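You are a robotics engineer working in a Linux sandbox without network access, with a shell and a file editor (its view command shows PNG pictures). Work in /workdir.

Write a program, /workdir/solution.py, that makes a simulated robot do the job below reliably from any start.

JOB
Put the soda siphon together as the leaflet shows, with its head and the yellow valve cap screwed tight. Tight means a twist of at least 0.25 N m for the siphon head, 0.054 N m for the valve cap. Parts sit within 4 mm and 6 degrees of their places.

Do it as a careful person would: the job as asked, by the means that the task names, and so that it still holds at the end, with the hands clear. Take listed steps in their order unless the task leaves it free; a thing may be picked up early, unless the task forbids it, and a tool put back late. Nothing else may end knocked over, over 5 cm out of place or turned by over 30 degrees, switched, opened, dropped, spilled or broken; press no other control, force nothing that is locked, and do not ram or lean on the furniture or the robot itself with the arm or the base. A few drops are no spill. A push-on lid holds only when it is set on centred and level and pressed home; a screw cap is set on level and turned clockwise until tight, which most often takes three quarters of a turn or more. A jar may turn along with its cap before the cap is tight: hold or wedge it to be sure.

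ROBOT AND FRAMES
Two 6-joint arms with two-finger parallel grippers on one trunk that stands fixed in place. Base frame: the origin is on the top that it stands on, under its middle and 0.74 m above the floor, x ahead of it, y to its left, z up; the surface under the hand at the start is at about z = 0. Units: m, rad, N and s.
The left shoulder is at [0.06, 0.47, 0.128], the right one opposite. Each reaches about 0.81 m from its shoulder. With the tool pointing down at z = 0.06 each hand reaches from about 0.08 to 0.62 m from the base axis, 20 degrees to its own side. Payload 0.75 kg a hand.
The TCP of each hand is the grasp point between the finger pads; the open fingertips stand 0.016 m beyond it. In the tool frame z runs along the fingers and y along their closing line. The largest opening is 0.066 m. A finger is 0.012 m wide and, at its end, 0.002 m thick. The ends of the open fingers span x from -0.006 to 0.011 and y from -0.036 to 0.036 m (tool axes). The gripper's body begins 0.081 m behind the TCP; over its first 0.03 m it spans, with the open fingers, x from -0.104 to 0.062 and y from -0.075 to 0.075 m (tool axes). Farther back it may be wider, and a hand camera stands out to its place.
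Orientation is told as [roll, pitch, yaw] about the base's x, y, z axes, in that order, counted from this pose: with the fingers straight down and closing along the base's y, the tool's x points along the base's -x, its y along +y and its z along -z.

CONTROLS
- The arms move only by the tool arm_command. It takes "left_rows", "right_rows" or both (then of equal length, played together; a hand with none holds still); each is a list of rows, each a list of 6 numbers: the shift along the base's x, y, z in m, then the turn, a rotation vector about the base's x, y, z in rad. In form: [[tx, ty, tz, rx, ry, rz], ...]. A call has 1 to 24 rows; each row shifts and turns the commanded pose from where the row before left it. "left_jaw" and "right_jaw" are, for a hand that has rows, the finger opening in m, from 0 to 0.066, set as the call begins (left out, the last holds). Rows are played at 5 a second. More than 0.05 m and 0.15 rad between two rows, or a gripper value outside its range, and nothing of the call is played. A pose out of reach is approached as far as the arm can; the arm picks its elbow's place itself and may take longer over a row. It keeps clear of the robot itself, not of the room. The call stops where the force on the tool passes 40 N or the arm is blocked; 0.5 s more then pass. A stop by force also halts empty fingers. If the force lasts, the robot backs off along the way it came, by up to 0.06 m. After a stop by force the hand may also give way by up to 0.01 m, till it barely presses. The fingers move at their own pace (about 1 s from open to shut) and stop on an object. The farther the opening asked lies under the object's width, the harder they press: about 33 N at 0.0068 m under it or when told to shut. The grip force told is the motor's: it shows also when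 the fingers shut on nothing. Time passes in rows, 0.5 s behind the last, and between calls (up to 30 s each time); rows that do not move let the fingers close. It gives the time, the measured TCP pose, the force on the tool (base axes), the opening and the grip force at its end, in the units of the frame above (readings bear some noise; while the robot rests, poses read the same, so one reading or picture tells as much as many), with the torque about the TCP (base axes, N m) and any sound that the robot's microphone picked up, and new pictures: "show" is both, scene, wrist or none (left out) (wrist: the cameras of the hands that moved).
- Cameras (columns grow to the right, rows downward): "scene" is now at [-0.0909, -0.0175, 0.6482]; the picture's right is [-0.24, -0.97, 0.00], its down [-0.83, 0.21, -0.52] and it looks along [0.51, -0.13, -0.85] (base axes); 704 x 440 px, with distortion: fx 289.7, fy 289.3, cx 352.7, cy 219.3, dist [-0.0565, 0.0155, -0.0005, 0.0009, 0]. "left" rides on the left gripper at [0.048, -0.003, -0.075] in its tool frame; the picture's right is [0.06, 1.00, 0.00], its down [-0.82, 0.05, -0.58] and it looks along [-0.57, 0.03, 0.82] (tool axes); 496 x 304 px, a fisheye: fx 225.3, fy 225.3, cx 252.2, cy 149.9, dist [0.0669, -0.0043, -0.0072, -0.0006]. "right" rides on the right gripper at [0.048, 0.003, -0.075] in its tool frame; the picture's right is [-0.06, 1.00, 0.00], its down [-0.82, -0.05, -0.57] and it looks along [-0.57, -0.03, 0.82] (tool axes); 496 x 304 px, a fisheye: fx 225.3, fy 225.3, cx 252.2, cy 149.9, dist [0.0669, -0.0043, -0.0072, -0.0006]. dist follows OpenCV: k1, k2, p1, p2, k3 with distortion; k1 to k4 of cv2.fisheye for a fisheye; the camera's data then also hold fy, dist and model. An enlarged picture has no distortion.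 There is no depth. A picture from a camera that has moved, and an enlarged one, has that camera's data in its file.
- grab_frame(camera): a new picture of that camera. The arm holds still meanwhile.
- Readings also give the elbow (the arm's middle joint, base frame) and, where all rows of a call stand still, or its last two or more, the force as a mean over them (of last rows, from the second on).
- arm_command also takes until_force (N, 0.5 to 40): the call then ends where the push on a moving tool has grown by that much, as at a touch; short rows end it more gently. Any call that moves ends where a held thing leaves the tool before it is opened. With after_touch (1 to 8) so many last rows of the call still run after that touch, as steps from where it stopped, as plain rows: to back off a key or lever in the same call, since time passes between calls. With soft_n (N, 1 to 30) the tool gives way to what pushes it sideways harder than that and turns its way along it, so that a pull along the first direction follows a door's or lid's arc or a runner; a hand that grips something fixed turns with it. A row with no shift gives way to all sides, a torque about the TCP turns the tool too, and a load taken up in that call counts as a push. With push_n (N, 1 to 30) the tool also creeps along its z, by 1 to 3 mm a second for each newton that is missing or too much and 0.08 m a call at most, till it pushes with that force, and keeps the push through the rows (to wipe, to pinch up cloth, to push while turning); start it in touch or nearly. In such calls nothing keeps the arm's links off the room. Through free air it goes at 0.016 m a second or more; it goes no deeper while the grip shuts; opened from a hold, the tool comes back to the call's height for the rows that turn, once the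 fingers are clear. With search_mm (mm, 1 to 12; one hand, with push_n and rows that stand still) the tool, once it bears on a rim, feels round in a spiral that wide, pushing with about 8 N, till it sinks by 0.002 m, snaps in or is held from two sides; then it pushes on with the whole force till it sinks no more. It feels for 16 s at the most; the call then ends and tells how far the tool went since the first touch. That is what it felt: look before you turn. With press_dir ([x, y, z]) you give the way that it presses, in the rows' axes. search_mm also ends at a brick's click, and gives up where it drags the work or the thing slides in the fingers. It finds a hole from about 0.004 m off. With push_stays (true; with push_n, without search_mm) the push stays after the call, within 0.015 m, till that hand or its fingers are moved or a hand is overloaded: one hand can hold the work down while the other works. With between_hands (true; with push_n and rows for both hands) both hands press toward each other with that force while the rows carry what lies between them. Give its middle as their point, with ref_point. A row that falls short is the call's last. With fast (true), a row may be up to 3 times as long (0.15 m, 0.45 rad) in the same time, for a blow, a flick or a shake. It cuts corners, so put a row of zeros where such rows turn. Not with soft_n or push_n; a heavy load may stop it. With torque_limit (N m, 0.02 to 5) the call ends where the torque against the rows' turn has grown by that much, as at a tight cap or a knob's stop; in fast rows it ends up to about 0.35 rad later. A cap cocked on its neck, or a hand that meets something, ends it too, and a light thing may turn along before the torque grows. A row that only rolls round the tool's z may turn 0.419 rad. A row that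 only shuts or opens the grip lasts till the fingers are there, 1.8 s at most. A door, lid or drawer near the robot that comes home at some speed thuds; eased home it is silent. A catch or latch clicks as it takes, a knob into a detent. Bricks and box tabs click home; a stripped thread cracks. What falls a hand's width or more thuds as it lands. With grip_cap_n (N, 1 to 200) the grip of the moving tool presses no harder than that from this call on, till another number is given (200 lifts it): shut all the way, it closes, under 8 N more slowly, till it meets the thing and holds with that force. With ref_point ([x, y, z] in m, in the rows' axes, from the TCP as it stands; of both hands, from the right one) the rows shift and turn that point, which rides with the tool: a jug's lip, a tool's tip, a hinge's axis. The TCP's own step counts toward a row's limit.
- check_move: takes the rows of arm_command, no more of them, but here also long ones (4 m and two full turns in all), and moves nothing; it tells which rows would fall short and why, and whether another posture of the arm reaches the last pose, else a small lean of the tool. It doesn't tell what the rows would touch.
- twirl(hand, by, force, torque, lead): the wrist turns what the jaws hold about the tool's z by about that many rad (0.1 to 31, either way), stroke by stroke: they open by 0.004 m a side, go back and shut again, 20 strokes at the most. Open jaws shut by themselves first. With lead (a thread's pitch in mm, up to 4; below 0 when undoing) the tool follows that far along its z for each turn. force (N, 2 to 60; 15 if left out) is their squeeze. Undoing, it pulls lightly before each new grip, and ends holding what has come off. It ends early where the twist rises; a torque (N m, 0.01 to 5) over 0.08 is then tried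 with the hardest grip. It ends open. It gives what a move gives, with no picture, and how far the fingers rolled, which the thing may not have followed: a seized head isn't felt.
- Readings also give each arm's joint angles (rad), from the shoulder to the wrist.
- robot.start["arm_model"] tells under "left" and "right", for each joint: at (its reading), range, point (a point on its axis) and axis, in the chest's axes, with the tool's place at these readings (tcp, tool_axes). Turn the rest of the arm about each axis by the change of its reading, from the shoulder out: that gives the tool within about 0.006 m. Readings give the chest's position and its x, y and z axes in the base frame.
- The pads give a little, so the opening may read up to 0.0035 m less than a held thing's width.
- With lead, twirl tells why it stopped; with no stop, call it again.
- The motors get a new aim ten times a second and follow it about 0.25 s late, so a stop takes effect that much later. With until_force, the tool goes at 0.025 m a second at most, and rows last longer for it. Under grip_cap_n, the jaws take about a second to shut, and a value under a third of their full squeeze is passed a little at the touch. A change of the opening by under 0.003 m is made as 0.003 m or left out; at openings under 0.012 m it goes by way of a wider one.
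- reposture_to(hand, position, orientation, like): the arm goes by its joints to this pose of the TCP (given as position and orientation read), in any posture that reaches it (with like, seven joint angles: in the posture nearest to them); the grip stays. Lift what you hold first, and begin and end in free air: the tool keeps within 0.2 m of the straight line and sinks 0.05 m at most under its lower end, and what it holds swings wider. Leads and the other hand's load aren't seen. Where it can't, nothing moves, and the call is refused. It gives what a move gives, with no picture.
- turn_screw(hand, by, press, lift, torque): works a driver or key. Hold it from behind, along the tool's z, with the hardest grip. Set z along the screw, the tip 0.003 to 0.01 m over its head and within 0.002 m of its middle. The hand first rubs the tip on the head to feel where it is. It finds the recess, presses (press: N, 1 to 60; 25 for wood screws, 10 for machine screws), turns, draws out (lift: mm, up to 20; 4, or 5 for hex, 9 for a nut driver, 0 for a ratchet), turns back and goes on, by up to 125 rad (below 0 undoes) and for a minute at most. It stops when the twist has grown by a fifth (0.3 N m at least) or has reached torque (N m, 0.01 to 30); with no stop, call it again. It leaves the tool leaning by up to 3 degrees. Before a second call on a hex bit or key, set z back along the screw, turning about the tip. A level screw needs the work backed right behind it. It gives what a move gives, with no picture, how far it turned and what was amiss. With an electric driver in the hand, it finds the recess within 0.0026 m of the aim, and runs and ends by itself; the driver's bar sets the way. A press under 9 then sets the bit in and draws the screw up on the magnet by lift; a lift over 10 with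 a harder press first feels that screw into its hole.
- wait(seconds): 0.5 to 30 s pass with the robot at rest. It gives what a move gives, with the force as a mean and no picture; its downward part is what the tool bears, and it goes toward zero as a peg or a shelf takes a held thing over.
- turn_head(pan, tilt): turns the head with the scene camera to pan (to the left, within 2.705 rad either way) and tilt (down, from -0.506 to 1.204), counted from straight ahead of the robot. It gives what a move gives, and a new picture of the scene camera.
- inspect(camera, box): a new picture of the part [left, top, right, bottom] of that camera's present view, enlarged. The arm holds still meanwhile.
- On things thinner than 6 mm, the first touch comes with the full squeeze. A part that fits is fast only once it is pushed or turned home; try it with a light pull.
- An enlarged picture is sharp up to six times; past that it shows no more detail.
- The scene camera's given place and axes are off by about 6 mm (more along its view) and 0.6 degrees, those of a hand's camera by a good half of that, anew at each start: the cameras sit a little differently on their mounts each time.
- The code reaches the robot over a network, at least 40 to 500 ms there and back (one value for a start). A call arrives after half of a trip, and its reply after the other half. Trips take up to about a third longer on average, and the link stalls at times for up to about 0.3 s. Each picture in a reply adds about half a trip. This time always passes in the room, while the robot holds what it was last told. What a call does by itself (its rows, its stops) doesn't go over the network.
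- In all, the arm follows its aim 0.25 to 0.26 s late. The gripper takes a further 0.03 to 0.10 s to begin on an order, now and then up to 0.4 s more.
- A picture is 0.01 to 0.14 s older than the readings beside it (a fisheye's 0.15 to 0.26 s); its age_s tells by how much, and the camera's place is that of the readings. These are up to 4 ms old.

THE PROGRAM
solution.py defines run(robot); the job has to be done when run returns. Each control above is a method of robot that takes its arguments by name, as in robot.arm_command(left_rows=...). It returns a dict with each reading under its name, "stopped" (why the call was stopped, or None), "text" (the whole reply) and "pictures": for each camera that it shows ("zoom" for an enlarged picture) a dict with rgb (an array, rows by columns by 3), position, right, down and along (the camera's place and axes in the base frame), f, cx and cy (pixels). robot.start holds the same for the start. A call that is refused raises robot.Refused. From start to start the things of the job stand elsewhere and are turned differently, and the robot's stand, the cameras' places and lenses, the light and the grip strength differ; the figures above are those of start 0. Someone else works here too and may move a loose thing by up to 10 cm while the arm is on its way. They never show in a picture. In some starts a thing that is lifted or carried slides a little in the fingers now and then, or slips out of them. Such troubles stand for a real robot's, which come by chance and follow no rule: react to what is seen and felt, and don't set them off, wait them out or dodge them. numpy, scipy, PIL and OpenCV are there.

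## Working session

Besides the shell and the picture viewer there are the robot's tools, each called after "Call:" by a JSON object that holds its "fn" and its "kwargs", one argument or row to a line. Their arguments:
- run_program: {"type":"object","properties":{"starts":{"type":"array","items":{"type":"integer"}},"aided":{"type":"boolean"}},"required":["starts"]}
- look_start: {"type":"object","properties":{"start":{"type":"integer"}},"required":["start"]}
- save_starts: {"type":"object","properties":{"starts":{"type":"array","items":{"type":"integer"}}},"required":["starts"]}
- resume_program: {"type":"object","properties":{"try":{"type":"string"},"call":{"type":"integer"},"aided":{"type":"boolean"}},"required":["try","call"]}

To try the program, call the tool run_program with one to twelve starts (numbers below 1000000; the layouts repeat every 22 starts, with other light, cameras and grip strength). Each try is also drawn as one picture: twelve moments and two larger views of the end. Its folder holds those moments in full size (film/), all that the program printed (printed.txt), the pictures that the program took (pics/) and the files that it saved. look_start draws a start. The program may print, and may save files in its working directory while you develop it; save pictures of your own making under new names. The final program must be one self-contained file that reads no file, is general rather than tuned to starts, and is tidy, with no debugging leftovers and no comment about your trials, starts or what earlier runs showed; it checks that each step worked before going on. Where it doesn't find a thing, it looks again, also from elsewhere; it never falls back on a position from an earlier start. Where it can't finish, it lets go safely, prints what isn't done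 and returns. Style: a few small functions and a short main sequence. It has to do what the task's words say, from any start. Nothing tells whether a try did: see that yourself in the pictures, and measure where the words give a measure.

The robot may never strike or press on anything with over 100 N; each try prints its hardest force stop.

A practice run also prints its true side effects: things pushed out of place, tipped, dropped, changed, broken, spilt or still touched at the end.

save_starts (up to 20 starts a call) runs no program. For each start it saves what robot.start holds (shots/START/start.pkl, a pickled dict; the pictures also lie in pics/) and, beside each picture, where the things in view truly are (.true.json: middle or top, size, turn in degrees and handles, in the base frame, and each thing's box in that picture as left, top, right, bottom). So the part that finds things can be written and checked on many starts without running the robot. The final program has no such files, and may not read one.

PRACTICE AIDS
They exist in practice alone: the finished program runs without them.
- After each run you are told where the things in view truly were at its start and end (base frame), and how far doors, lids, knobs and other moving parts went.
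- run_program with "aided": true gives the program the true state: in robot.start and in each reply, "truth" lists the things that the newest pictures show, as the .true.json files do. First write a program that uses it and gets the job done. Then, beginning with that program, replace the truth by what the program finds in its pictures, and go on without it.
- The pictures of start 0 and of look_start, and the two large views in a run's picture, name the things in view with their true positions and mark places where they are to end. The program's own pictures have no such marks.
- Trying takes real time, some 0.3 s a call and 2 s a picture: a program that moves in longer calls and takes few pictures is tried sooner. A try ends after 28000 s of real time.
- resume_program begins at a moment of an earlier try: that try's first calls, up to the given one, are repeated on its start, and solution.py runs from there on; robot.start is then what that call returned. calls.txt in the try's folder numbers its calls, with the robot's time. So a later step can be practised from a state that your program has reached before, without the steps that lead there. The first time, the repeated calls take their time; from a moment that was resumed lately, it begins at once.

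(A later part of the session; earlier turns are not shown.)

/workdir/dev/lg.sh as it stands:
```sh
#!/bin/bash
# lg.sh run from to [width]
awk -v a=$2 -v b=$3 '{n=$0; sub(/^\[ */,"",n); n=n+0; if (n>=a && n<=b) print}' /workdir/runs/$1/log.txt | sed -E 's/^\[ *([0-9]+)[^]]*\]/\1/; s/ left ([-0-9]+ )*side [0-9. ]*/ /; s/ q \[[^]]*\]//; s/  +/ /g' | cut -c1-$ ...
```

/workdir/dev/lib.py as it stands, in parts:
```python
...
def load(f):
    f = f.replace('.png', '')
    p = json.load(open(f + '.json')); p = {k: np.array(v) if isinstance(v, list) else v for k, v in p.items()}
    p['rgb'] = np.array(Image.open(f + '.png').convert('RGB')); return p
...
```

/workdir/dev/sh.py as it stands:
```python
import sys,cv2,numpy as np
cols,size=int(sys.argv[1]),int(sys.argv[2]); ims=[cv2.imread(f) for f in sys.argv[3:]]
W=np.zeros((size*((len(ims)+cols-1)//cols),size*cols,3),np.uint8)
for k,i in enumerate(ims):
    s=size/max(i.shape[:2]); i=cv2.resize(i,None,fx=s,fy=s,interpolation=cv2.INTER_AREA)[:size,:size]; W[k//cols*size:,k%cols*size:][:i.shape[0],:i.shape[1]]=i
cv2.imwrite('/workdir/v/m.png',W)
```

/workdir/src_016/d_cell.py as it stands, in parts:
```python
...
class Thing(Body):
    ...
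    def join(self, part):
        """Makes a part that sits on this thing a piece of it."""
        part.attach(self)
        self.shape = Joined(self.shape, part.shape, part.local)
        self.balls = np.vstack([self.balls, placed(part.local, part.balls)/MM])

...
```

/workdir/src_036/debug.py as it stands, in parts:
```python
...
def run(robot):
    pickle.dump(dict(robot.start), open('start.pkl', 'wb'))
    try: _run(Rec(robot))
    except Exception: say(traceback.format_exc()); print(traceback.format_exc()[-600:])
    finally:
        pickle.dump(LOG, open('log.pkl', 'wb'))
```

View /workdir/runs/036_start726/film.png

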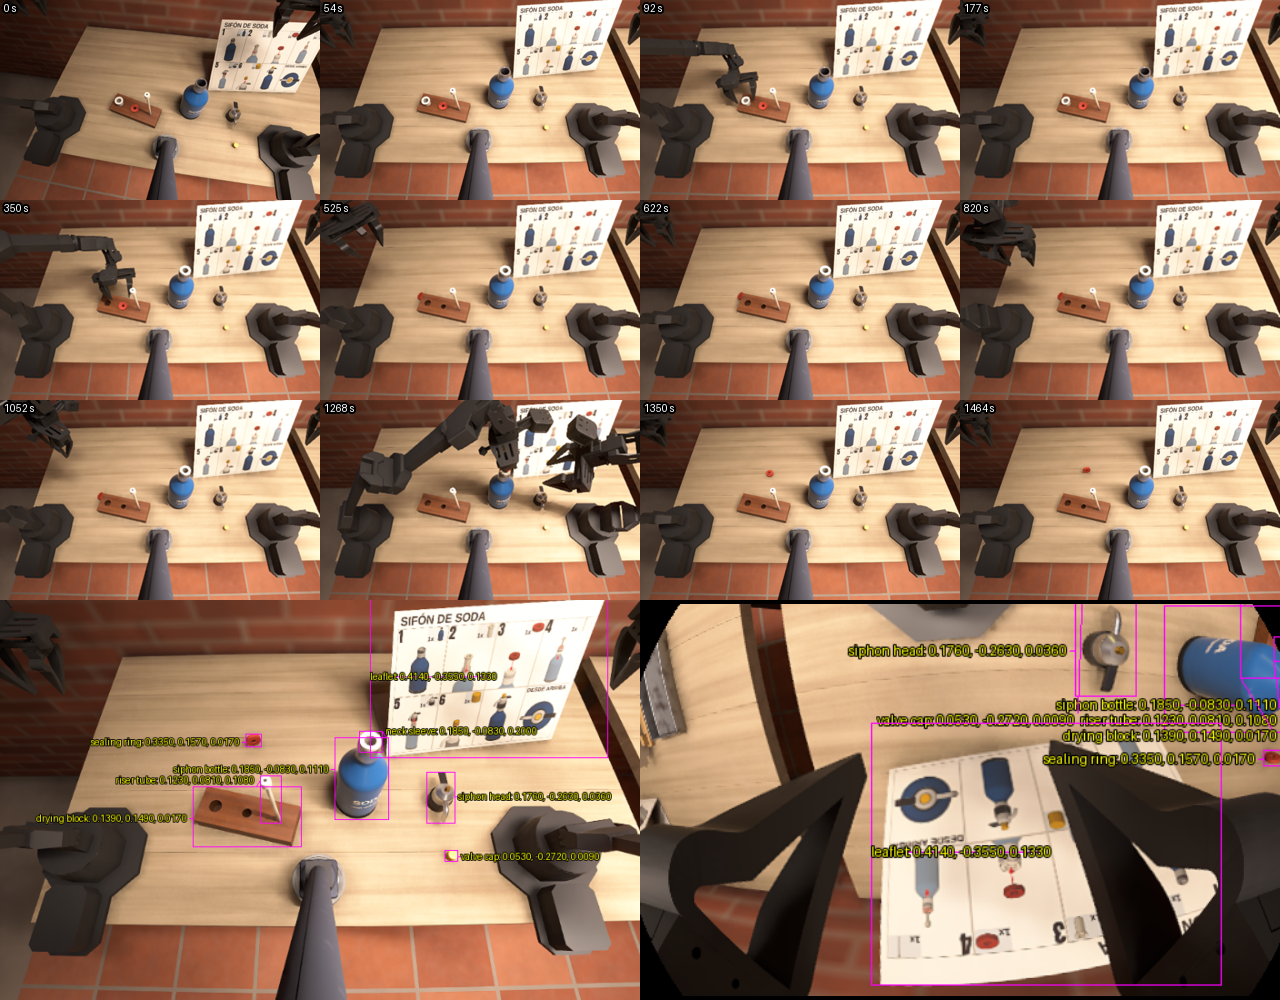

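```bash
cd /workdir && dev/lg.sh 036_start726 252 760 2000 | sed -E 's/[lrs]\.[a-z]{3} -?([0-9]|[12][0-9]|3[0-9])\/[0-9]+ d[0-9.]+\/[0-9]+,? ?//g' | grep -v "jaws\|s.hea\|s.cap\|s.tub\|AFRESH, s.sle" | cut -c1-260
```

```text
252 FORCED DROP sealing ring [166. 271. 91.]
252 left move by [ 43. -230. 207.] to [186. -81. 282.] err [ -15. 341.2 -175.4] [ 32.9 27.8 -50.4] w 0.0
252 SETBACK forced drop
255 left move by [ 99. 189. 163.] to [270. 450. 270.] err [-1.7 -0.4 -3.7] [ 0.1 0.5 -0.3] w 0.0
283 locate s.rin 47/147 d3.6/15, s.rin 46/145 d0.6/15 False None
286 left move by [-118. -191. 32.] to [150. 258. 300.] err [ 0.5 -0.2 0.6] [ 0.7 -0.6 0.2] w 0.066
308 locate l.rin 40/102 d3.4/15, False None
310 left move by [119. 192. -31.] to [270. 450. 270.] err [0.8 0. 1.4] [-0.8 -0. 0.1] w 0.066
313 left move by [-121. -192. 29.] to [150. 258. 300.] err [-1.4 1.2 -0.4] [0.6 0.1 0. ] w 0.066
327 locate l.rin 44/141 d2.1/15, l.rin 55/101 d3.5/15, l.rin 51/102 d7.1/15, l.rin 58/104 d2.5/15 (array([145., 255., 51.]), -12) None
329 left move by [122. 191. -31.] to [270. 450. 270.] err [-0.1 -0.8 0.1] [-0.2 0.7 0.2] w 0.066
331 grip sealing ring l2@1.6 up [-1. 0. 0.]
334 left move by [-128. -209. -130.] to [141. 240. 140.] err [-0.1 1.9 1. ] [-0.2 -0. -0.2] w 0.066
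336 see | [-41.3 337.1 51.5] tilt [ 93.4 -19.3] off[ 1.6 -1.1 0.6 -3. 0.1 0.7]
338 see AFRESH, | [-41.3 337.1 51.5] tilt [ 88.1 -18.2] off[ 1.6 -1.1 0.6 -3. 0.1 0.7]
338 SETBACK the sealing ring is not where it was seen
341 left move by [129. 208. 128.] to [270. 450. 270.] err [ 0.5 -1.7 -1.3] [-0.4 0.5 -0.1] w 0.066
349 see AFRESH, | [-41.1 337.1 51.5] tilt [ 88.1 -18.2]
371 locate s.rin 44/147 d3.6/15, s.rin 45/147 d0.6/15 False None
374 left move by [-120. -190. 30.] to [150. 258. 300.] err [-0.2 0.5 -0.8] [ 0.8 -0.4 -0. ] w 0.066
395 locate l.rin 46/112 d18.9/15, l.rin 55/121 d16.3/15, l.rin 63/119 d5.9/15 (array([136., 260., 52.]), -12) None
397 left move by [120. 193. -23.] to [270. 450. 270.] err [-0.2 -0.6 1.9] [-0.6 0.3 0.3] w 0.066
399 grip sealing ring l3@-1.2 up [-1. 0. 0.]
403 left move by [-140. -219. -134.] to [130. 231. 138.] err [0.2 1.5 0.1] [ 0.9 -0. 0.1] w 0.066
405 see | [-49.9 342.2 51.9] tilt [ 89. -17.9] off[ 1.6 -0.6 1.5 -3.1 -0.7 0.8]
407 see AFRESH, | [-49.9 342.2 51.5] tilt [ 88.2 -17.7] off[ 1.6 -0.6 1.5 -3.1 -0.7 0.8]
407 SETBACK the sealing ring is not where it was seen
411 left move by [140. 218. 132.] to [270. 450. 270.] err [-0.4 -1. -0.3] [-0.2 0.8 0.2] w 0.066
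419 see AFRESH, | [-49.9 342.1 51.5] tilt [ 88.2 -17.7]
441 locate s.rin 48/150 d3.1/15, s.rin 49/151 d0.3/15 False None
444 left move by [-119. -191. 30.] to [150. 258. 300.] err [0.3 0.3 0.1] [ 0.8 -0.1 -0.5] w 0.066
465 locate l.rin 40/130 d1.4/15 False None
467 left move by [120. 191. -30.] to [270. 450. 270.] err [-0.2 -0.3 -0.3] [-0.4 0.3 0.2] w 0.066
470 left move by [-120. -191. 30.] to [150. 258. 300.] err [ 0.2 -0.3 0.6] [ 1. -0.1 -0.1] w 0.066
485 locate l.rin 45/143 d3.5/15, l.rin 50/102 d9.4/15, l.rin 53/99 d2.3/15 (array([155., 248., 52.]), -12) None
487 left move by [121. 190. -35.] to [270. 450. 270.] err [ 0.3 0.2 -0.1] [-0.2 0.7 0.2] w 0.066
489 grip sealing ring l1@1.2 up [-1. 0. 0.]
492 left move by [-108. -169. -133.] to [162. 281. 137.] err [-0.1 0.9 -0. ] [ 0.7 0.3 -0. ] w 0.066
494 see l.rin 47/82 d7.5/28, l.rin 47/82 d7.5/28 | [-30.8 329.6 51.6] tilt [-84.5 18.2] off[ 1.7 -1.6 1.4 -3.5 -1.1 0.7]
496 see AFRESH, l.rin 43/85 d7.2/28, l.rin 43/85 d7.2/28 | [-30.8 329.6 51.5] tilt [-88. 18.9] off[ 1.7 -1.6 1.4 -3.5 -1.1 0.7]
496 SETBACK the sealing ring is not where it was seen
499 left move by [108. 167. 134.] to [270. 450. 270.] err [-0.4 -0.3 -0.5] [-0.1 0.8 0.2] w 0.066
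507 see AFRESH, | [-30.9 329.5 51.5] tilt [-88. 18.9]
529 locate s.rin 50/151 d3.3/15, s.rin 49/152 d0.4/15 False None
532 left move by [-120. -191. 30.] to [150. 258. 300.] err [ 0.6 -0.6 0.4] [ 0.2 -0.4 -0.1] w 0.066
552 locate l.rin 46/122 d17.9/15, l.rin 53/118 d15.3/15, l.rin 66/114 d9.1/15 (array([135., 255., 52.]), -11) None
554 left move by [118. 195. -22.] to [270. 450. 270.] err [ 0.5 0.3 -0.3] [-0.2 0.6 -0.1] w 0.066
556 grip sealing ring l5@1.2 up [-1. 0. 0.]
559 left move by [-166. -228. -139.] to [104. 222. 131.] err [0.1 1.3 1.8] [-0.7 0.4 -0.3] w 0.066
561 see | [-50.2 337. 51.8] tilt [ 88.5 -17.7] off[ 1.7 -0.9 2.5 -3.5 -2. 0.7]
563 see AFRESH, | [-50.2 337. 51.5] tilt [ 88.2 -17.7] off[ 1.7 -0.9 2.5 -3.5 -2. 0.7]
563 SETBACK the sealing ring is not where it was seen
566 left move by [166. 227. 137.] to [270. 450. 270.] err [ 0.2 -2. -1.7] [0.1 0.3 0.2] w 0.066
574 see AFRESH, | [-50.2 337. 51.5] tilt [ 88.2 -17.7]
596 locate s.rin 48/150 d2.8/15, s.rin 48/151 d0.5/15 False None
599 left move by [-120. -189. 31.] to [150. 258. 300.] err [-0.4 1.5 -0.5] [0.6 0. 0.1] w 0.066
617 locate l.rin 94/122 d0.8/15 (array([192., 252., -1.]), -92) None
619 left move by [120. 190. -29.] to [270. 450. 270.] err [ 0.1 -1.2 0.1] [-0.8 -0. 0. ] w 0.066
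621 grip sealing ring l11@0.5 up [-0.13 -0.52 0.85]
624 left move by [ -77. -183. -177.] to [193. 266. 94.] err [-1.3 1.2 0.8] [ 0.7 0.4 -0.1] w 0.066
626 see l.rin 85/152 d7.5/26 | [ 6.8 339.7 -0.6] tilt [-31. 7.9] off[ 1.4 0.2 1.9 -3.4 -1.8 -0.3]
633 left glide by [ 1.8 3.4 -46.3] err [-0.3 0.3 0.7] [ 0.2 -0. -0.1] F [1.9, -0.3, -0.6] w 0.066
635 see l.rin 84/184 d2.3/9 | [ 7.9 341.5 -0.4] tilt [-30.3 8.1] off[ 1.2 1. 1.4 -2.9 -1.4 0. ]
644 left glide by [ 1.3 0.2 -29.4] err [-0.8 -0.2 0.5] [0.2 0. 0.1] F [-0.6, 1.5, -1.7] w 0.066
646 see l.rin 85/169 d1.3/8 | [ 7.9 341.5 -0.3] tilt [-29.9 8.4] off[ 1.2 1.5 1. -3. -1.1 0.1]
651 left glide by [0.2 1.1 0. ] err [-0.4 0.2 -0. ] [ 0.7 0.2 -0.4] F [0.2, -2.5, -0.4] w 0.066
657 left glide by [ 0. 0. 15.] err [ 0.1 -0.3 0.5] [-0.5 -0.3 -0.1] F [-1.4, -0.2, -0.4] w 0.0299
659 see l.rin 88/157 d2.1/8 | [ 7. 340.8 16.7] tilt [-30.2 6.9] off[ 1.2 1.5 1. -3. -1.1 0.1]
662 left move by [ -9. -351. 250.] to [186. -83. 282.] err [ 1.7 -1.5 0.4] [ 0.3 0.3 -0.2] w 0.0299
665 right move by [-74. 254. -53.] to [ 145. -194. 280.] err [ 0.9 -1.4 0.6] [ 0. -0.3 -0.1] w 0.066
667 see r.sle 79/124 d4.7/28, r.bot 82/170 d1.1/9 | [ 0.3 -0.8 199.6] tilt [0. 0.1] off[-0.4 0.2 -0.6 -0.3 0.5 -0.6]
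669 see l.rin 70/196 d4.2/4, ODDS l.rin, l.rin 67/198 d4.2/4, ODDS l.rin | [ 1. -0.6 266.1] tilt [0.3 0.3] off[ 1.2 1.5 1. -3. -1.1 0.1]
671 see AFRESH, l.rin 72/160 d4.4/13 | [ 1.1 -1.1 263.2] tilt [-7.2 -2.2] off[ 1.2 1.5 1. -3. -1.1 0.1]
675 see l.rin 84/116 d1.5/6, r.rin 68/62 d20.3/28, l.sle 69/126 d11.2/12, r.sle 82/120 d0.7/5, s.sle 77/150 d0.4/9, l.bot 75/78 d0.7/3, r.bot 79/132 d1.7/4, s.bot 83/112 d1.4/7, s.rin 49/27 d1.0/6 | [ 3.1 7.3 282.4] tilt [-10.8 -3.3] off[ 1.5 -0.6 0.6 -2.9 0.4
676 left move by [ -2. -12. -36.] to [186. -85. 269.] err [-1.9 5.2 15.3] [-1.2 0.1 -0.2] w 0.0299
680 see l.rin 70/190 d1.7/3, r.rin 77/109 d2.6/11, l.sle 80/142 d1.5/7, r.sle 76/154 d0.2/4, s.sle 77/130 d0.6/6, l.bot 86/120 d0.7/3, r.bot 84/154 d1.5/3, s.bot 86/121 d0.5/6 | [ -1.5 4.2 262. ] tilt [-1.2 -0.4] off[ 1.6 -0.6 0.6 -3. 0.4 0.8]
682 left glide by [ 1.7 -4.8 -21.9] err [ 0.3 -1. 0.3] [ 0.7 -0. 0.1] F [0.1, 2.4, -1.9] w 0.0299
686 see l.rin 77/168 d1.4/3, r.rin 68/129 d2.4/6, l.sle 80/114 d1.2/4, r.sle 70/148 d0.3/3, s.sle 78/88 d0.1/5, l.bot 83/121 d0.8/3, r.bot 83/156 d1.2/3, s.bot 76/128 d0.1/5 | [ 0.5 -1.8 240.7] tilt [ 0.6 -0.3] off[ 1.6 -0.6 0.6 -3. 0.4 0.6]
693 left glide by [ -0.3 1.1 -10.6] err [-0. 1.8 5.3] [1.4 0.1 0.1] F [2.4, -12.0, 5.5] w 0.0299
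697 see l.rin 77/154 d1.6/3, r.rin 75/124 d2.4/8, l.sle 94/76 d0.9/5, r.sle 76/116 d0.7/3, s.sle 67/59 d0.5/5, l.bot 83/104 d0.7/3, r.bot 87/162 d0.7/3, s.bot 83/123 d0.6/5 | [ 0.3 1.4 235.3] tilt [ 0.5 -0.2] off[ 1.6 -0.6 0.6 -3. 0.4 0.5]
699 left glide by [-0. -1.8 -5.3] err [-0.9 1.6 14.8] [-0.6 -0.3 -0.1] F [-1.0, 2.6, -2.9] w 0.0299
703 see l.rin 77/177 d1.4/3, r.rin 68/119 d3.1/7, l.sle 84/113 d1.3/4, r.sle 77/164 d0.3/3, s.sle 75/98 d0.6/5, l.bot 84/117 d0.6/3, r.bot 86/162 d0.5/3, s.bot 78/130 d0.2/4 | [ -0.5 1. 245.1] tilt [-1.1 -0.6] off[ 1.6 -0.6 0.6 -3. 0.4 0.4]
705 left glide by [ 0.9 -1.2 -15.1] err [-1.2 0.7 13.1] [-0.7 -0.4 -0.1] F [-0.3, 3.9, -1.5] w 0.0299
709 see l.rin 77/171 d1.1/3, r.rin 79/125 d3.4/7, l.sle 83/106 d1.1/4, r.sle 73/162 d0.2/3, s.sle 71/92 d0.3/4, l.bot 79/113 d0.6/3, r.bot 84/160 d0.8/3, s.bot 78/133 d0.1/4 | [ -0.8 0.3 243.9] tilt [-1. -0.5] off[ 1.6 -0.7 0.7 -2.9 0.3 0.1]
710 SETBACK the sealing ring does not go down into its place
712 see l.rin 67/225 d1.7/3 | [ -0.6 0.4 244.4] tilt [-0.9 -0.4] off[ 1.6 -0.7 0.7 -2.9 0.2 0.1]
713 left glide by [0. 0. 1.6] err [ 0. 0. -1.6] [0. 0. 0.] left side F [-0.6, 2.2, 0.5] w 0.0299
714 left move by [ 84. 534. 4.] to [270. 450. 270.] err [ 112. -418.5 -32.6] [ -4.4 -12.6 -46.9] w 0.0299
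714 SETBACK the left arm was stopped (it fell short or its load slipped)
716 see l.rin 75/213 d0.7/3 | [191.8 119.1 214.6] tilt [9.3 6.6] off[ 1.6 -0.6 0.6 -2.9 0.2 0.1]
720 left glide by [ 0. 0. 18.] err [ 10.4 12.9 -19.2] [1. 0.7 1.9] F [-1.9, 1.8, 0.3] w 0.0299
721 !! arm_command stopped in row 4 (left hand): the held thing left the tool; the commanded pose is now the measured one ['heard: thud', 'stopped in row 4 (left hand): the held thing left the tool; the commanded pose is now the measured one']
721 left move by [-122. 406. 35.] to [270. 450. 270.] err [ 135.3 -392.9 -58.5] [ -0.7 -7.9 -43.3] w 0.0163
721 SETBACK the left arm was stopped (stopped in row 4 (left hand): the held thing left the tool; the commanded pose is now the measured one)
723 see | [213. 145.6 189.9] tilt [13.3 10.6] off[ 1.6 -0.6 0.6 -2.9 0.2 0.1]
725 see AFRESH, | [213.2 145.7 189.8] tilt [13.3 10.6] off[ 1.6 -0.6 0.6 -2.9 0.2 0.1]
725 SETBACK the sealing ring is not where it was seen
728 !! arm_command stopped in row 24 (left hand): the arm was blocked; the commanded pose is now the measured one ['stopped in row 24 (left hand): the arm was blocked; the commanded pose is now the measured one']
728 left move by [-135. 393. 59.] to [270. 450. 270.] err [237.5 -64.4 117.6] [ 3.2 -22.1 -6.9] w 0.0
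728 SETBACK the left arm was stopped (stopped in row 24 (left hand): the arm was blocked; the commanded pose is now the measured one)
732 left move by [-238. 65. -117.] to [270. 450. 270.] err [ 4.5 -2.5 -9.6] [ 0.3 1.2 -0.2] w 0.0
734 right move by [ 75. -255. 53.] to [ 220. -450. 330.] err [0.6 2.1 0.4] [-0.1 0. 0.1] w 0.066
755 locate s.rin 48/158 d11.6/15, s.rin 87/176 d1.5/15, s.rin 73/156 d7.3/15, (array([322., 143., 7.]), 90) None
755 grip sealing ring l27M3 up [-0. 0. -1.]
758 left move by [ 95. -289. -182.] to [368. 159. 80.] err [-1.5 0.7 5.4] [-0. -0.1 -0.1] w 0.0646
760 see l.rin 77/175 d0.5/28 | [135.7 225. 6.9] tilt [-179.4 -12.5] off[ 1.6 -0.6 0.6 -2.9 0.3 0.4]
```

```bash
cd /workdir && python3 - <<'E'
import pickle,numpy as np
np.set_printoptions(precision=3,suppress=True,linewidth=220)
L=pickle.load(open('runs/036_start726/log.pkl','rb'))
for n in list(range(657,663))+[676,681,682,687,690,693,698,699,704,705,713,714,717,720,721,726,727,728,729,730,731,732]:
    name,k,r=L[n-1]
    if name!='arm_command' or 'left_rows' not in k: continue
    rows=np.array(k['left_rows'])
    print(n,len(rows),rows.sum(0)[:3],'|',r['left_position'],np.delete(r['left_joint angles'],2),r['left_force'],r['time'],[l[:200] for l in r['text'].split('\n') if 'reach' in l or 'stopped' in l or 'longer' in l])
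E
grep -E "^\[(662|676|714|721|728|732) " runs/036_start726/log.txt | grep move | sed -E 's/.*( q \[[^]]*\]).*/\1/'; python3 dev/sh.py 2 640 runs/036_start726/film/09* runs/036_start726/pics/001_scene.png runs/036_start726/pics/002_scene.png
```

```text
657 1 [-0.001  0.003 -0.005] | [0.2003, 0.2643, 0.0424] [ 1.002 -0.188  2.457 -0.052  0.789  2.196] [-1.4, -0.2, -0.4] 1188.0 []
660 24 [0.096 0.014 0.107] | [0.2928, 0.2787, 0.1487] [ 0.639 -0.218  2.084  0.079  1.173  1.943] [-5.8, 3.9, -2.8] 1196.5 []
661 24 [-0.055 -0.233  0.154] | [0.2429, 0.044, 0.2989] [1.129 0.237 1.04  0.084 1.621 0.386] [-4.1, 9.7, -7.2] 1202.0 []
662 19 [-0.059 -0.115  0.014] | [0.1842, -0.0786, 0.3017] [ 1.365  0.436  0.792 -0.045  1.395 -0.063] [-0.1, -2.6, -0.8] 1206.4 []
676 11 [-0.002 -0.01  -0.03 ] | [0.1801, -0.0838, 0.2815] [ 1.368  0.737  0.274 -0.031  1.789 -0.051] [-0.7, 7.7, -3.4] 1233.4 []
681 1 [ 0.001 -0.005 -0.018] | [0.1816, -0.0892, 0.2646] [ 1.367  0.784  0.241 -0.031  1.801 -0.051] [-0.7, 3.6, -1.6] 1238.3 []
682 1 [-0.     0.001  0.005] | [0.1822, -0.0904, 0.2602] [ 1.367  0.787  0.25  -0.031  1.796 -0.051] [0.1, 2.4, -1.9] 1239.2 []
687 1 [-0.    -0.    -0.006] | [0.1824, -0.0902, 0.2599] [ 1.365  0.787  0.251 -0.028  1.796 -0.051] [-0.4, 2.2, 0.6] 1245.0 []
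690 1 [-0. -0.  0.] | [0.1829, -0.0901, 0.2476] [ 1.361  0.764  0.337 -0.021  1.761 -0.049] [3.4, -12.1, 6.0] 1247.9 []
693 1 [ 0.001  0.    -0.003] | [0.1824, -0.0879, 0.2552] [ 1.365  0.737  0.363 -0.028  1.745 -0.051] [2.4, -12.0, 5.5] 1250.5 []
698 1 [-0.    -0.002 -0.006] | [0.1814, -0.0877, 0.2618] [ 1.365  0.737  0.342 -0.023  1.754 -0.051] [-0.1, -4.6, 3.7] 1255.9 []
699 1 [-0.001  0.002  0.009] | [0.1813, -0.0876, 0.2645] [ 1.365  0.749  0.309 -0.024  1.772 -0.051] [-1.0, 2.6, -2.9] 1256.8 []
704 1 [ 0.001 -0.004 -0.018] | [0.1811, -0.0896, 0.254] [ 1.365  0.794  0.253 -0.019  1.806 -0.051] [-1.0, 5.2, -2.8] 1262.3 []
705 1 [-0.001  0.002  0.01 ] | [0.1809, -0.0883, 0.2626] [ 1.365  0.792  0.23  -0.021  1.815 -0.051] [-0.3, 3.9, -1.5] 1263.2 []
714 24 [ 0.208  0.144 -0.052] | [0.3783, 0.026, 0.235] [ 0.977  0.935  0.017 -0.089  2.063  0.108] [-1.5, 3.0, -0.5] 1281.1 []
720 1 [ 0.007  0.003 -0.026] | [0.3888, 0.039, 0.2321] [ 0.948  0.939  0.017 -0.091  2.086  0.11 ] [-1.9, 1.8, 0.3] 1288.1 []
721 24 [-0.024  0.069 -0.065] | [0.4017, 0.0515, 0.209] [ 0.918  0.979  0.019 -0.101  2.114  0.11 ] [-3.8, 4.7, -5.5] 1291.7 ['stopped in row 4 (left hand): the held thing left the tool; the commanded pose is now the measured one']
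727 24 [0.049 0.099 0.001] | [0.4627, 0.1391, 0.2101] [ 0.702  0.977  0.019 -0.047  2.21  -0.009] [-3.0, 4.3, -4.4] 1306.3 []
728 24 [-0.035  0.25   0.111] | [0.5091, 0.3805, 0.3861] [ 0.262  0.625  0.019 -0.187  2.218  0.019] [-3.4, 0.9, -5.6] 1312.3 ['stopped in row 24 (left hand): the arm was blocked; the commanded pose is now the measured one']
730 24 [-0.059 -0.071 -0.017] | [0.4528, 0.3082, 0.3645] [ 0.442  0.208  0.843 -0.113  1.868  0.204] [11.3, -4.4, 10.5] 1322.4 []
731 24 [-0.11   0.21  -0.052] | [0.3385, 0.5182, 0.3275] [ 0.08  -0.335  1.632 -0.365  1.689  0.274] [2.8, 0.2, 3.4] 1327.9 []
732 16 [-0.057 -0.068 -0.062] | [0.2791, 0.4509, 0.2611] [ 0.126 -0.379  1.847 -0.044  1.791  0.098] [1.9, -0.4, 0.4] 1331.8 []
 q [-1.36  0.43  0.8   0.05  1.39  0.06]
 q [-1.37  0.74  0.27  0.03  1.79  0.05]
 q [-0.98  0.93  0.02  0.09  2.06 -0.11]
 q [-0.92  0.98  0.02  0.1   2.11 -0.11]
 q [-0.26  0.62  0.02  0.19  2.22 -0.02]
 q [-0.13 -0.38  1.85  0.04  1.79 -0.1 ]
```

View /workdir/v/m.png

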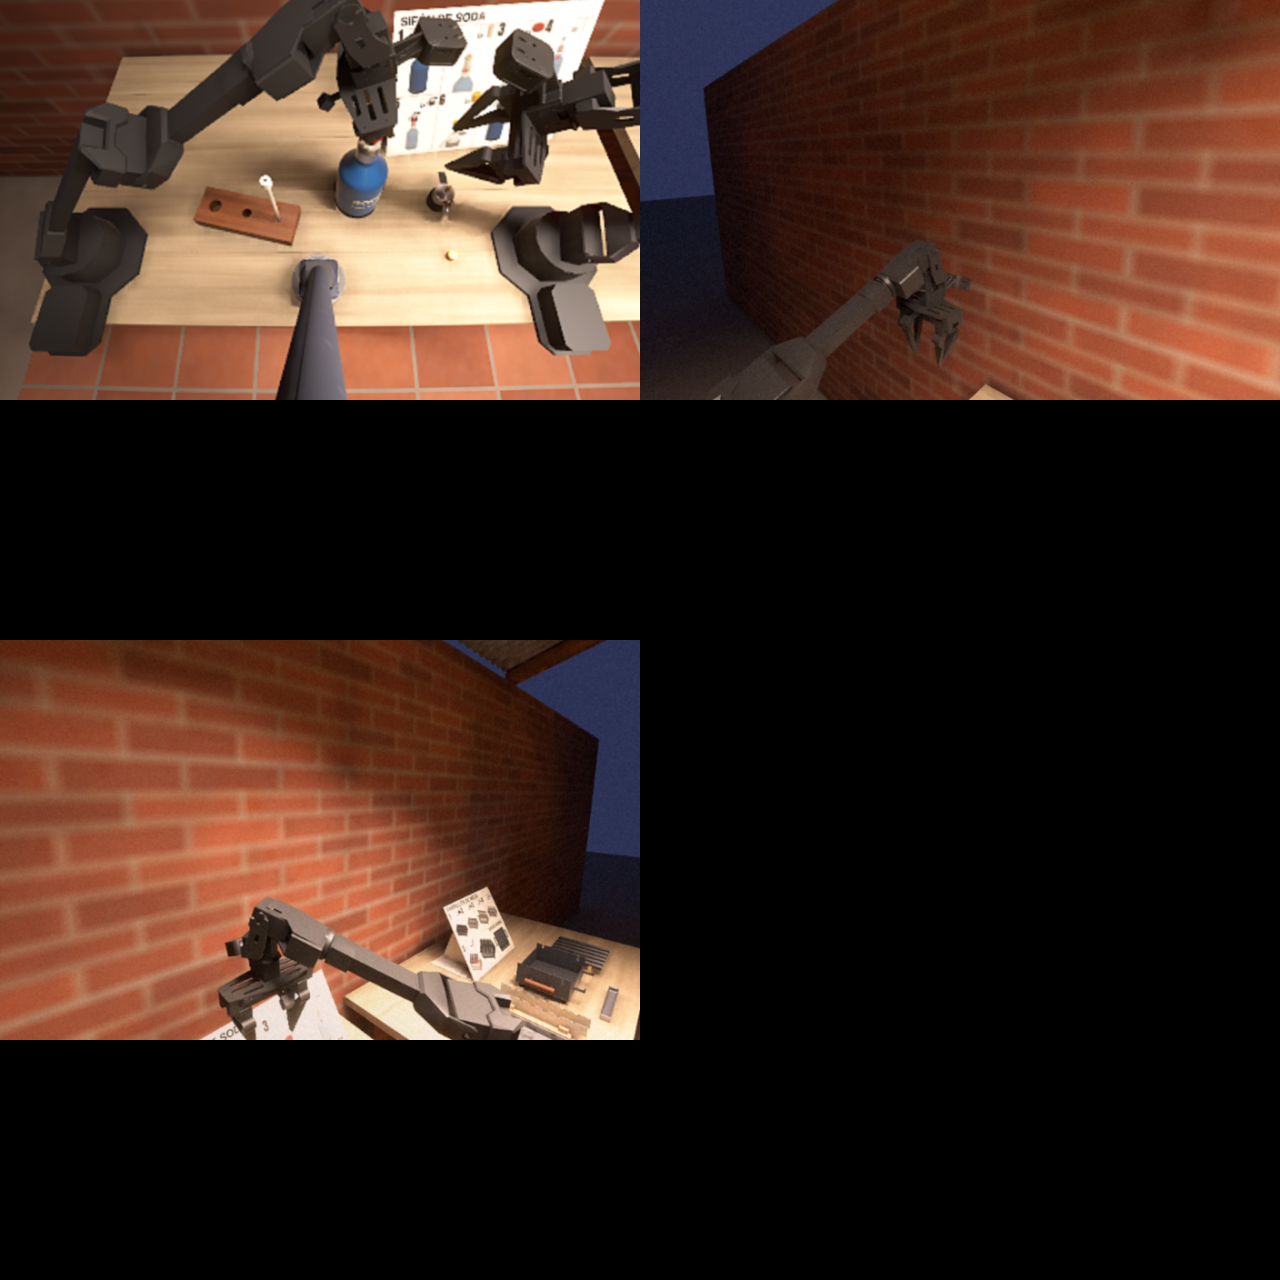

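```bash
cd /workdir && python3 - <<'E'
import pickle,numpy as np,glob
out=[]
for f in sorted(sum((glob.glob(f'runs/{r}_*/log.pkl') for r in ('027','028','029','031','032','033','034','036')),[])):
    L=pickle.load(open(f,'rb'))
    q=np.array([(r['left_joint angles'][3],r['right_joint angles'][3]) for n,k,r in L if 'left_joint angles' in r])
    out.append(f"{f.split('/')[1].replace('_start','/')}:{q[:,0].min():.2f},{q[:,1].min():.2f}")
print(' '.join(out))
E
cat dev/fallen_cases.txt
```

```text
027/300:0.84,0.85 027/308:0.88,0.97 027/309:0.78,0.80 027/313:0.75,1.03 027/317:0.79,1.08 027/328:0.87,1.02 028/400:0.73,0.78 028/401:0.84,1.41 028/402:0.26,0.73 028/403:0.93,1.40 029/404:1.58,1.60 029/405:1.25,1.05 029/406:1.18,1.68 029/407:1.35,0.75 031/501:0.76,1.00 031/601:0.72,0.79 031/602:0.93,0.95 031/603:0.78,1.10 031/604:0.90,0.98 031/605:0.89,0.84 031/608:0.28,0.96 031/611:0.78,0.99 031/614:0.87,1.06 031/616:0.87,0.99 031/617:0.78,0.78 031/621:0.74,1.00 032/700:1.16,1.17 032/701:0.99,1.27 032/702:0.96,1.39 032/703:1.17,1.05 032/704:1.03,1.44 032/705:0.60,1.40 033/710:0.29,1.36 033/711:1.19,1.26 033/712:0.98,1.33 033/713:0.66,1.40 033/714:0.84,1.44 033/715:0.97,1.36 034/714:1.04,1.27 034/720:1.12,1.36 034/721:1.13,1.45 034/722:0.67,1.28 036/722:0.67,1.28 036/723:0.98,1.33 036/724:0.98,1.49 036/725:1.01,1.15 036/726:0.02,1.30 036/727:0.36,1.20
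[('022_start26',493,'head',(33,-310)),('022_start26',576,'head',(71,-322)),('028_start400',458,'head',(143,-323)),('028_start402',434,'head',(138,-153)),
('028_start403',508,'head',(197,-147)),('028_start401',417,'head',(114,-342)),('028_start403',366,'head',(119,-124)),('026_start233',363,'head',(152,-132)),
('027_start300',715,'cap',(91,-226)),('028_start400',813,'cap',(91,-328)),('028_start402',772,'cap',(133,-349)),('022_start24',568,'cap',(166,-263)),('026_start221',846,'cap',(66,-236)),
('022_start35',110,'sleeve',(76,64)),('025_start45',110,'sleeve',(380,133)),('025_start45',198,'sleeve',(436,87)),('025_start47',107,'sleeve',(308,170)),('025_start47',176,'sleeve',(277,177)),
('025_start45',895,'sealing',(198,-14)),('025_start47',349,'sealing',(386,126)),('025_start47',443,'sealing',(376,122)),('027_start328',271,'sealing',(267,430)),
('032_start700',270,'sealing',(255,190)),('032_start700',333,'sealing',(255,190)),('032_start701',101,'sleeve',(269,264)),('032_start703',104,'sleeve',(175,331))]
```

```bash
cd /workdir && python3 - <<'E'
import pickle,numpy as np,glob,subprocess
for r in ('031_start608','028_start402','033_start710','036_start727'):
    L=pickle.load(open(f'runs/{r}/log.pkl','rb'))
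    ns=[(i+1,x['left_joint angles'][3]) for i,(n,k,x) in enumerate(L) if n=='arm_command' and x['left_joint angles'][3]<0.6 and 'left_rows' in k]
    print(r,ns[:30])
    print(subprocess.run(f"dev/lg.sh {r} {ns[0][0]-14} {ns[0][0]+12} 170 | grep -v ' see '",shell=True,capture_output=True,text=True).stdout)
E
```

```text
031_start608 []Traceback (most recent call last):
  File "<stdin>", line 6, in <module>
IndexError: list index out of range
```

```bash
cd /workdir && python3 - <<'E'
import pickle,numpy as np,glob,subprocess
for r in ('031_start608','028_start402','033_start710','036_start727'):
    L=pickle.load(open(f'runs/{r}/log.pkl','rb'))
    ns=[(i+1,n[:3],x['left_joint angles'][3]) for i,(n,k,x) in enumerate(L) if 'left_joint angles' in x and x['left_joint angles'][3]<0.6]
    print(r,ns[:30])
    print(subprocess.run(f"dev/lg.sh {r} {ns[0][0]-3} {ns[-1][0]+4} 170 | grep -v ' see ' | head -12",shell=True,capture_output=True,text=True).stdout)
E
```

```text
031_start608 [(1, 'tur', 0.283)]
2 left move by [-30. 30. 0.] to [261. 71. 295.] err [-1. 1.5 17.2] [-3.1 -1.7 -0. ] w 0.066
4 left move by [ 10. 378. -43.] to [270. 450. 270.] err [ 1.4 -2.3 -6.3] [ 0.3 0.7 -0.1] w 0.066
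5 left jaws 0.03 {} -> 0.0301 0.1

028_start402 [(1, 'tur', 0.255)]
2 left move by [-30. 30. -0.] to [257. 79. 297.] err [-2.5 4.9 12.6] [-1.1 -0.6 -0.1] w 0.066
4 left move by [ 16. 366. -40.] to [270. 450. 270.] err [ 1.4 -3.1 -3.2] [ 0.1 0.2 -0.1] w 0.066
5 left jaws 0.03 {} -> 0.03 0.0

033_start710 [(1, 'tur', 0.288)]
2 left move by [-30. 30. 0.] to [257. 78. 298.] err [-1.8 4.2 12.6] [-1.3 -0.7 -0.1] w 0.066
4 left move by [ 15. 368. -40.] to [270. 450. 270.] err [ 0. -1.7 -4.5] [0.1 0.5 0.2] w 0.066
5 left jaws 0.03 {} -> 0.03 0.0

036_start727 [(1, 'tur', 0.361), (2, 'tur', 0.363), (3, 'tur', 0.363)]
4 left move by [-30. 30. 0.] to [256. 81. 297.] err [-2.4 2.2 10.5] [-0.6 -0.3 -0.1] w 0.066
6 left move by [ 16. 367. -37.] to [270. 450. 270.] err [ 1.2 -0.5 -3.9] [-0. 0.6 0.1] w 0.066
7 left jaws 0.03 {} -> 0.03 0.1
```

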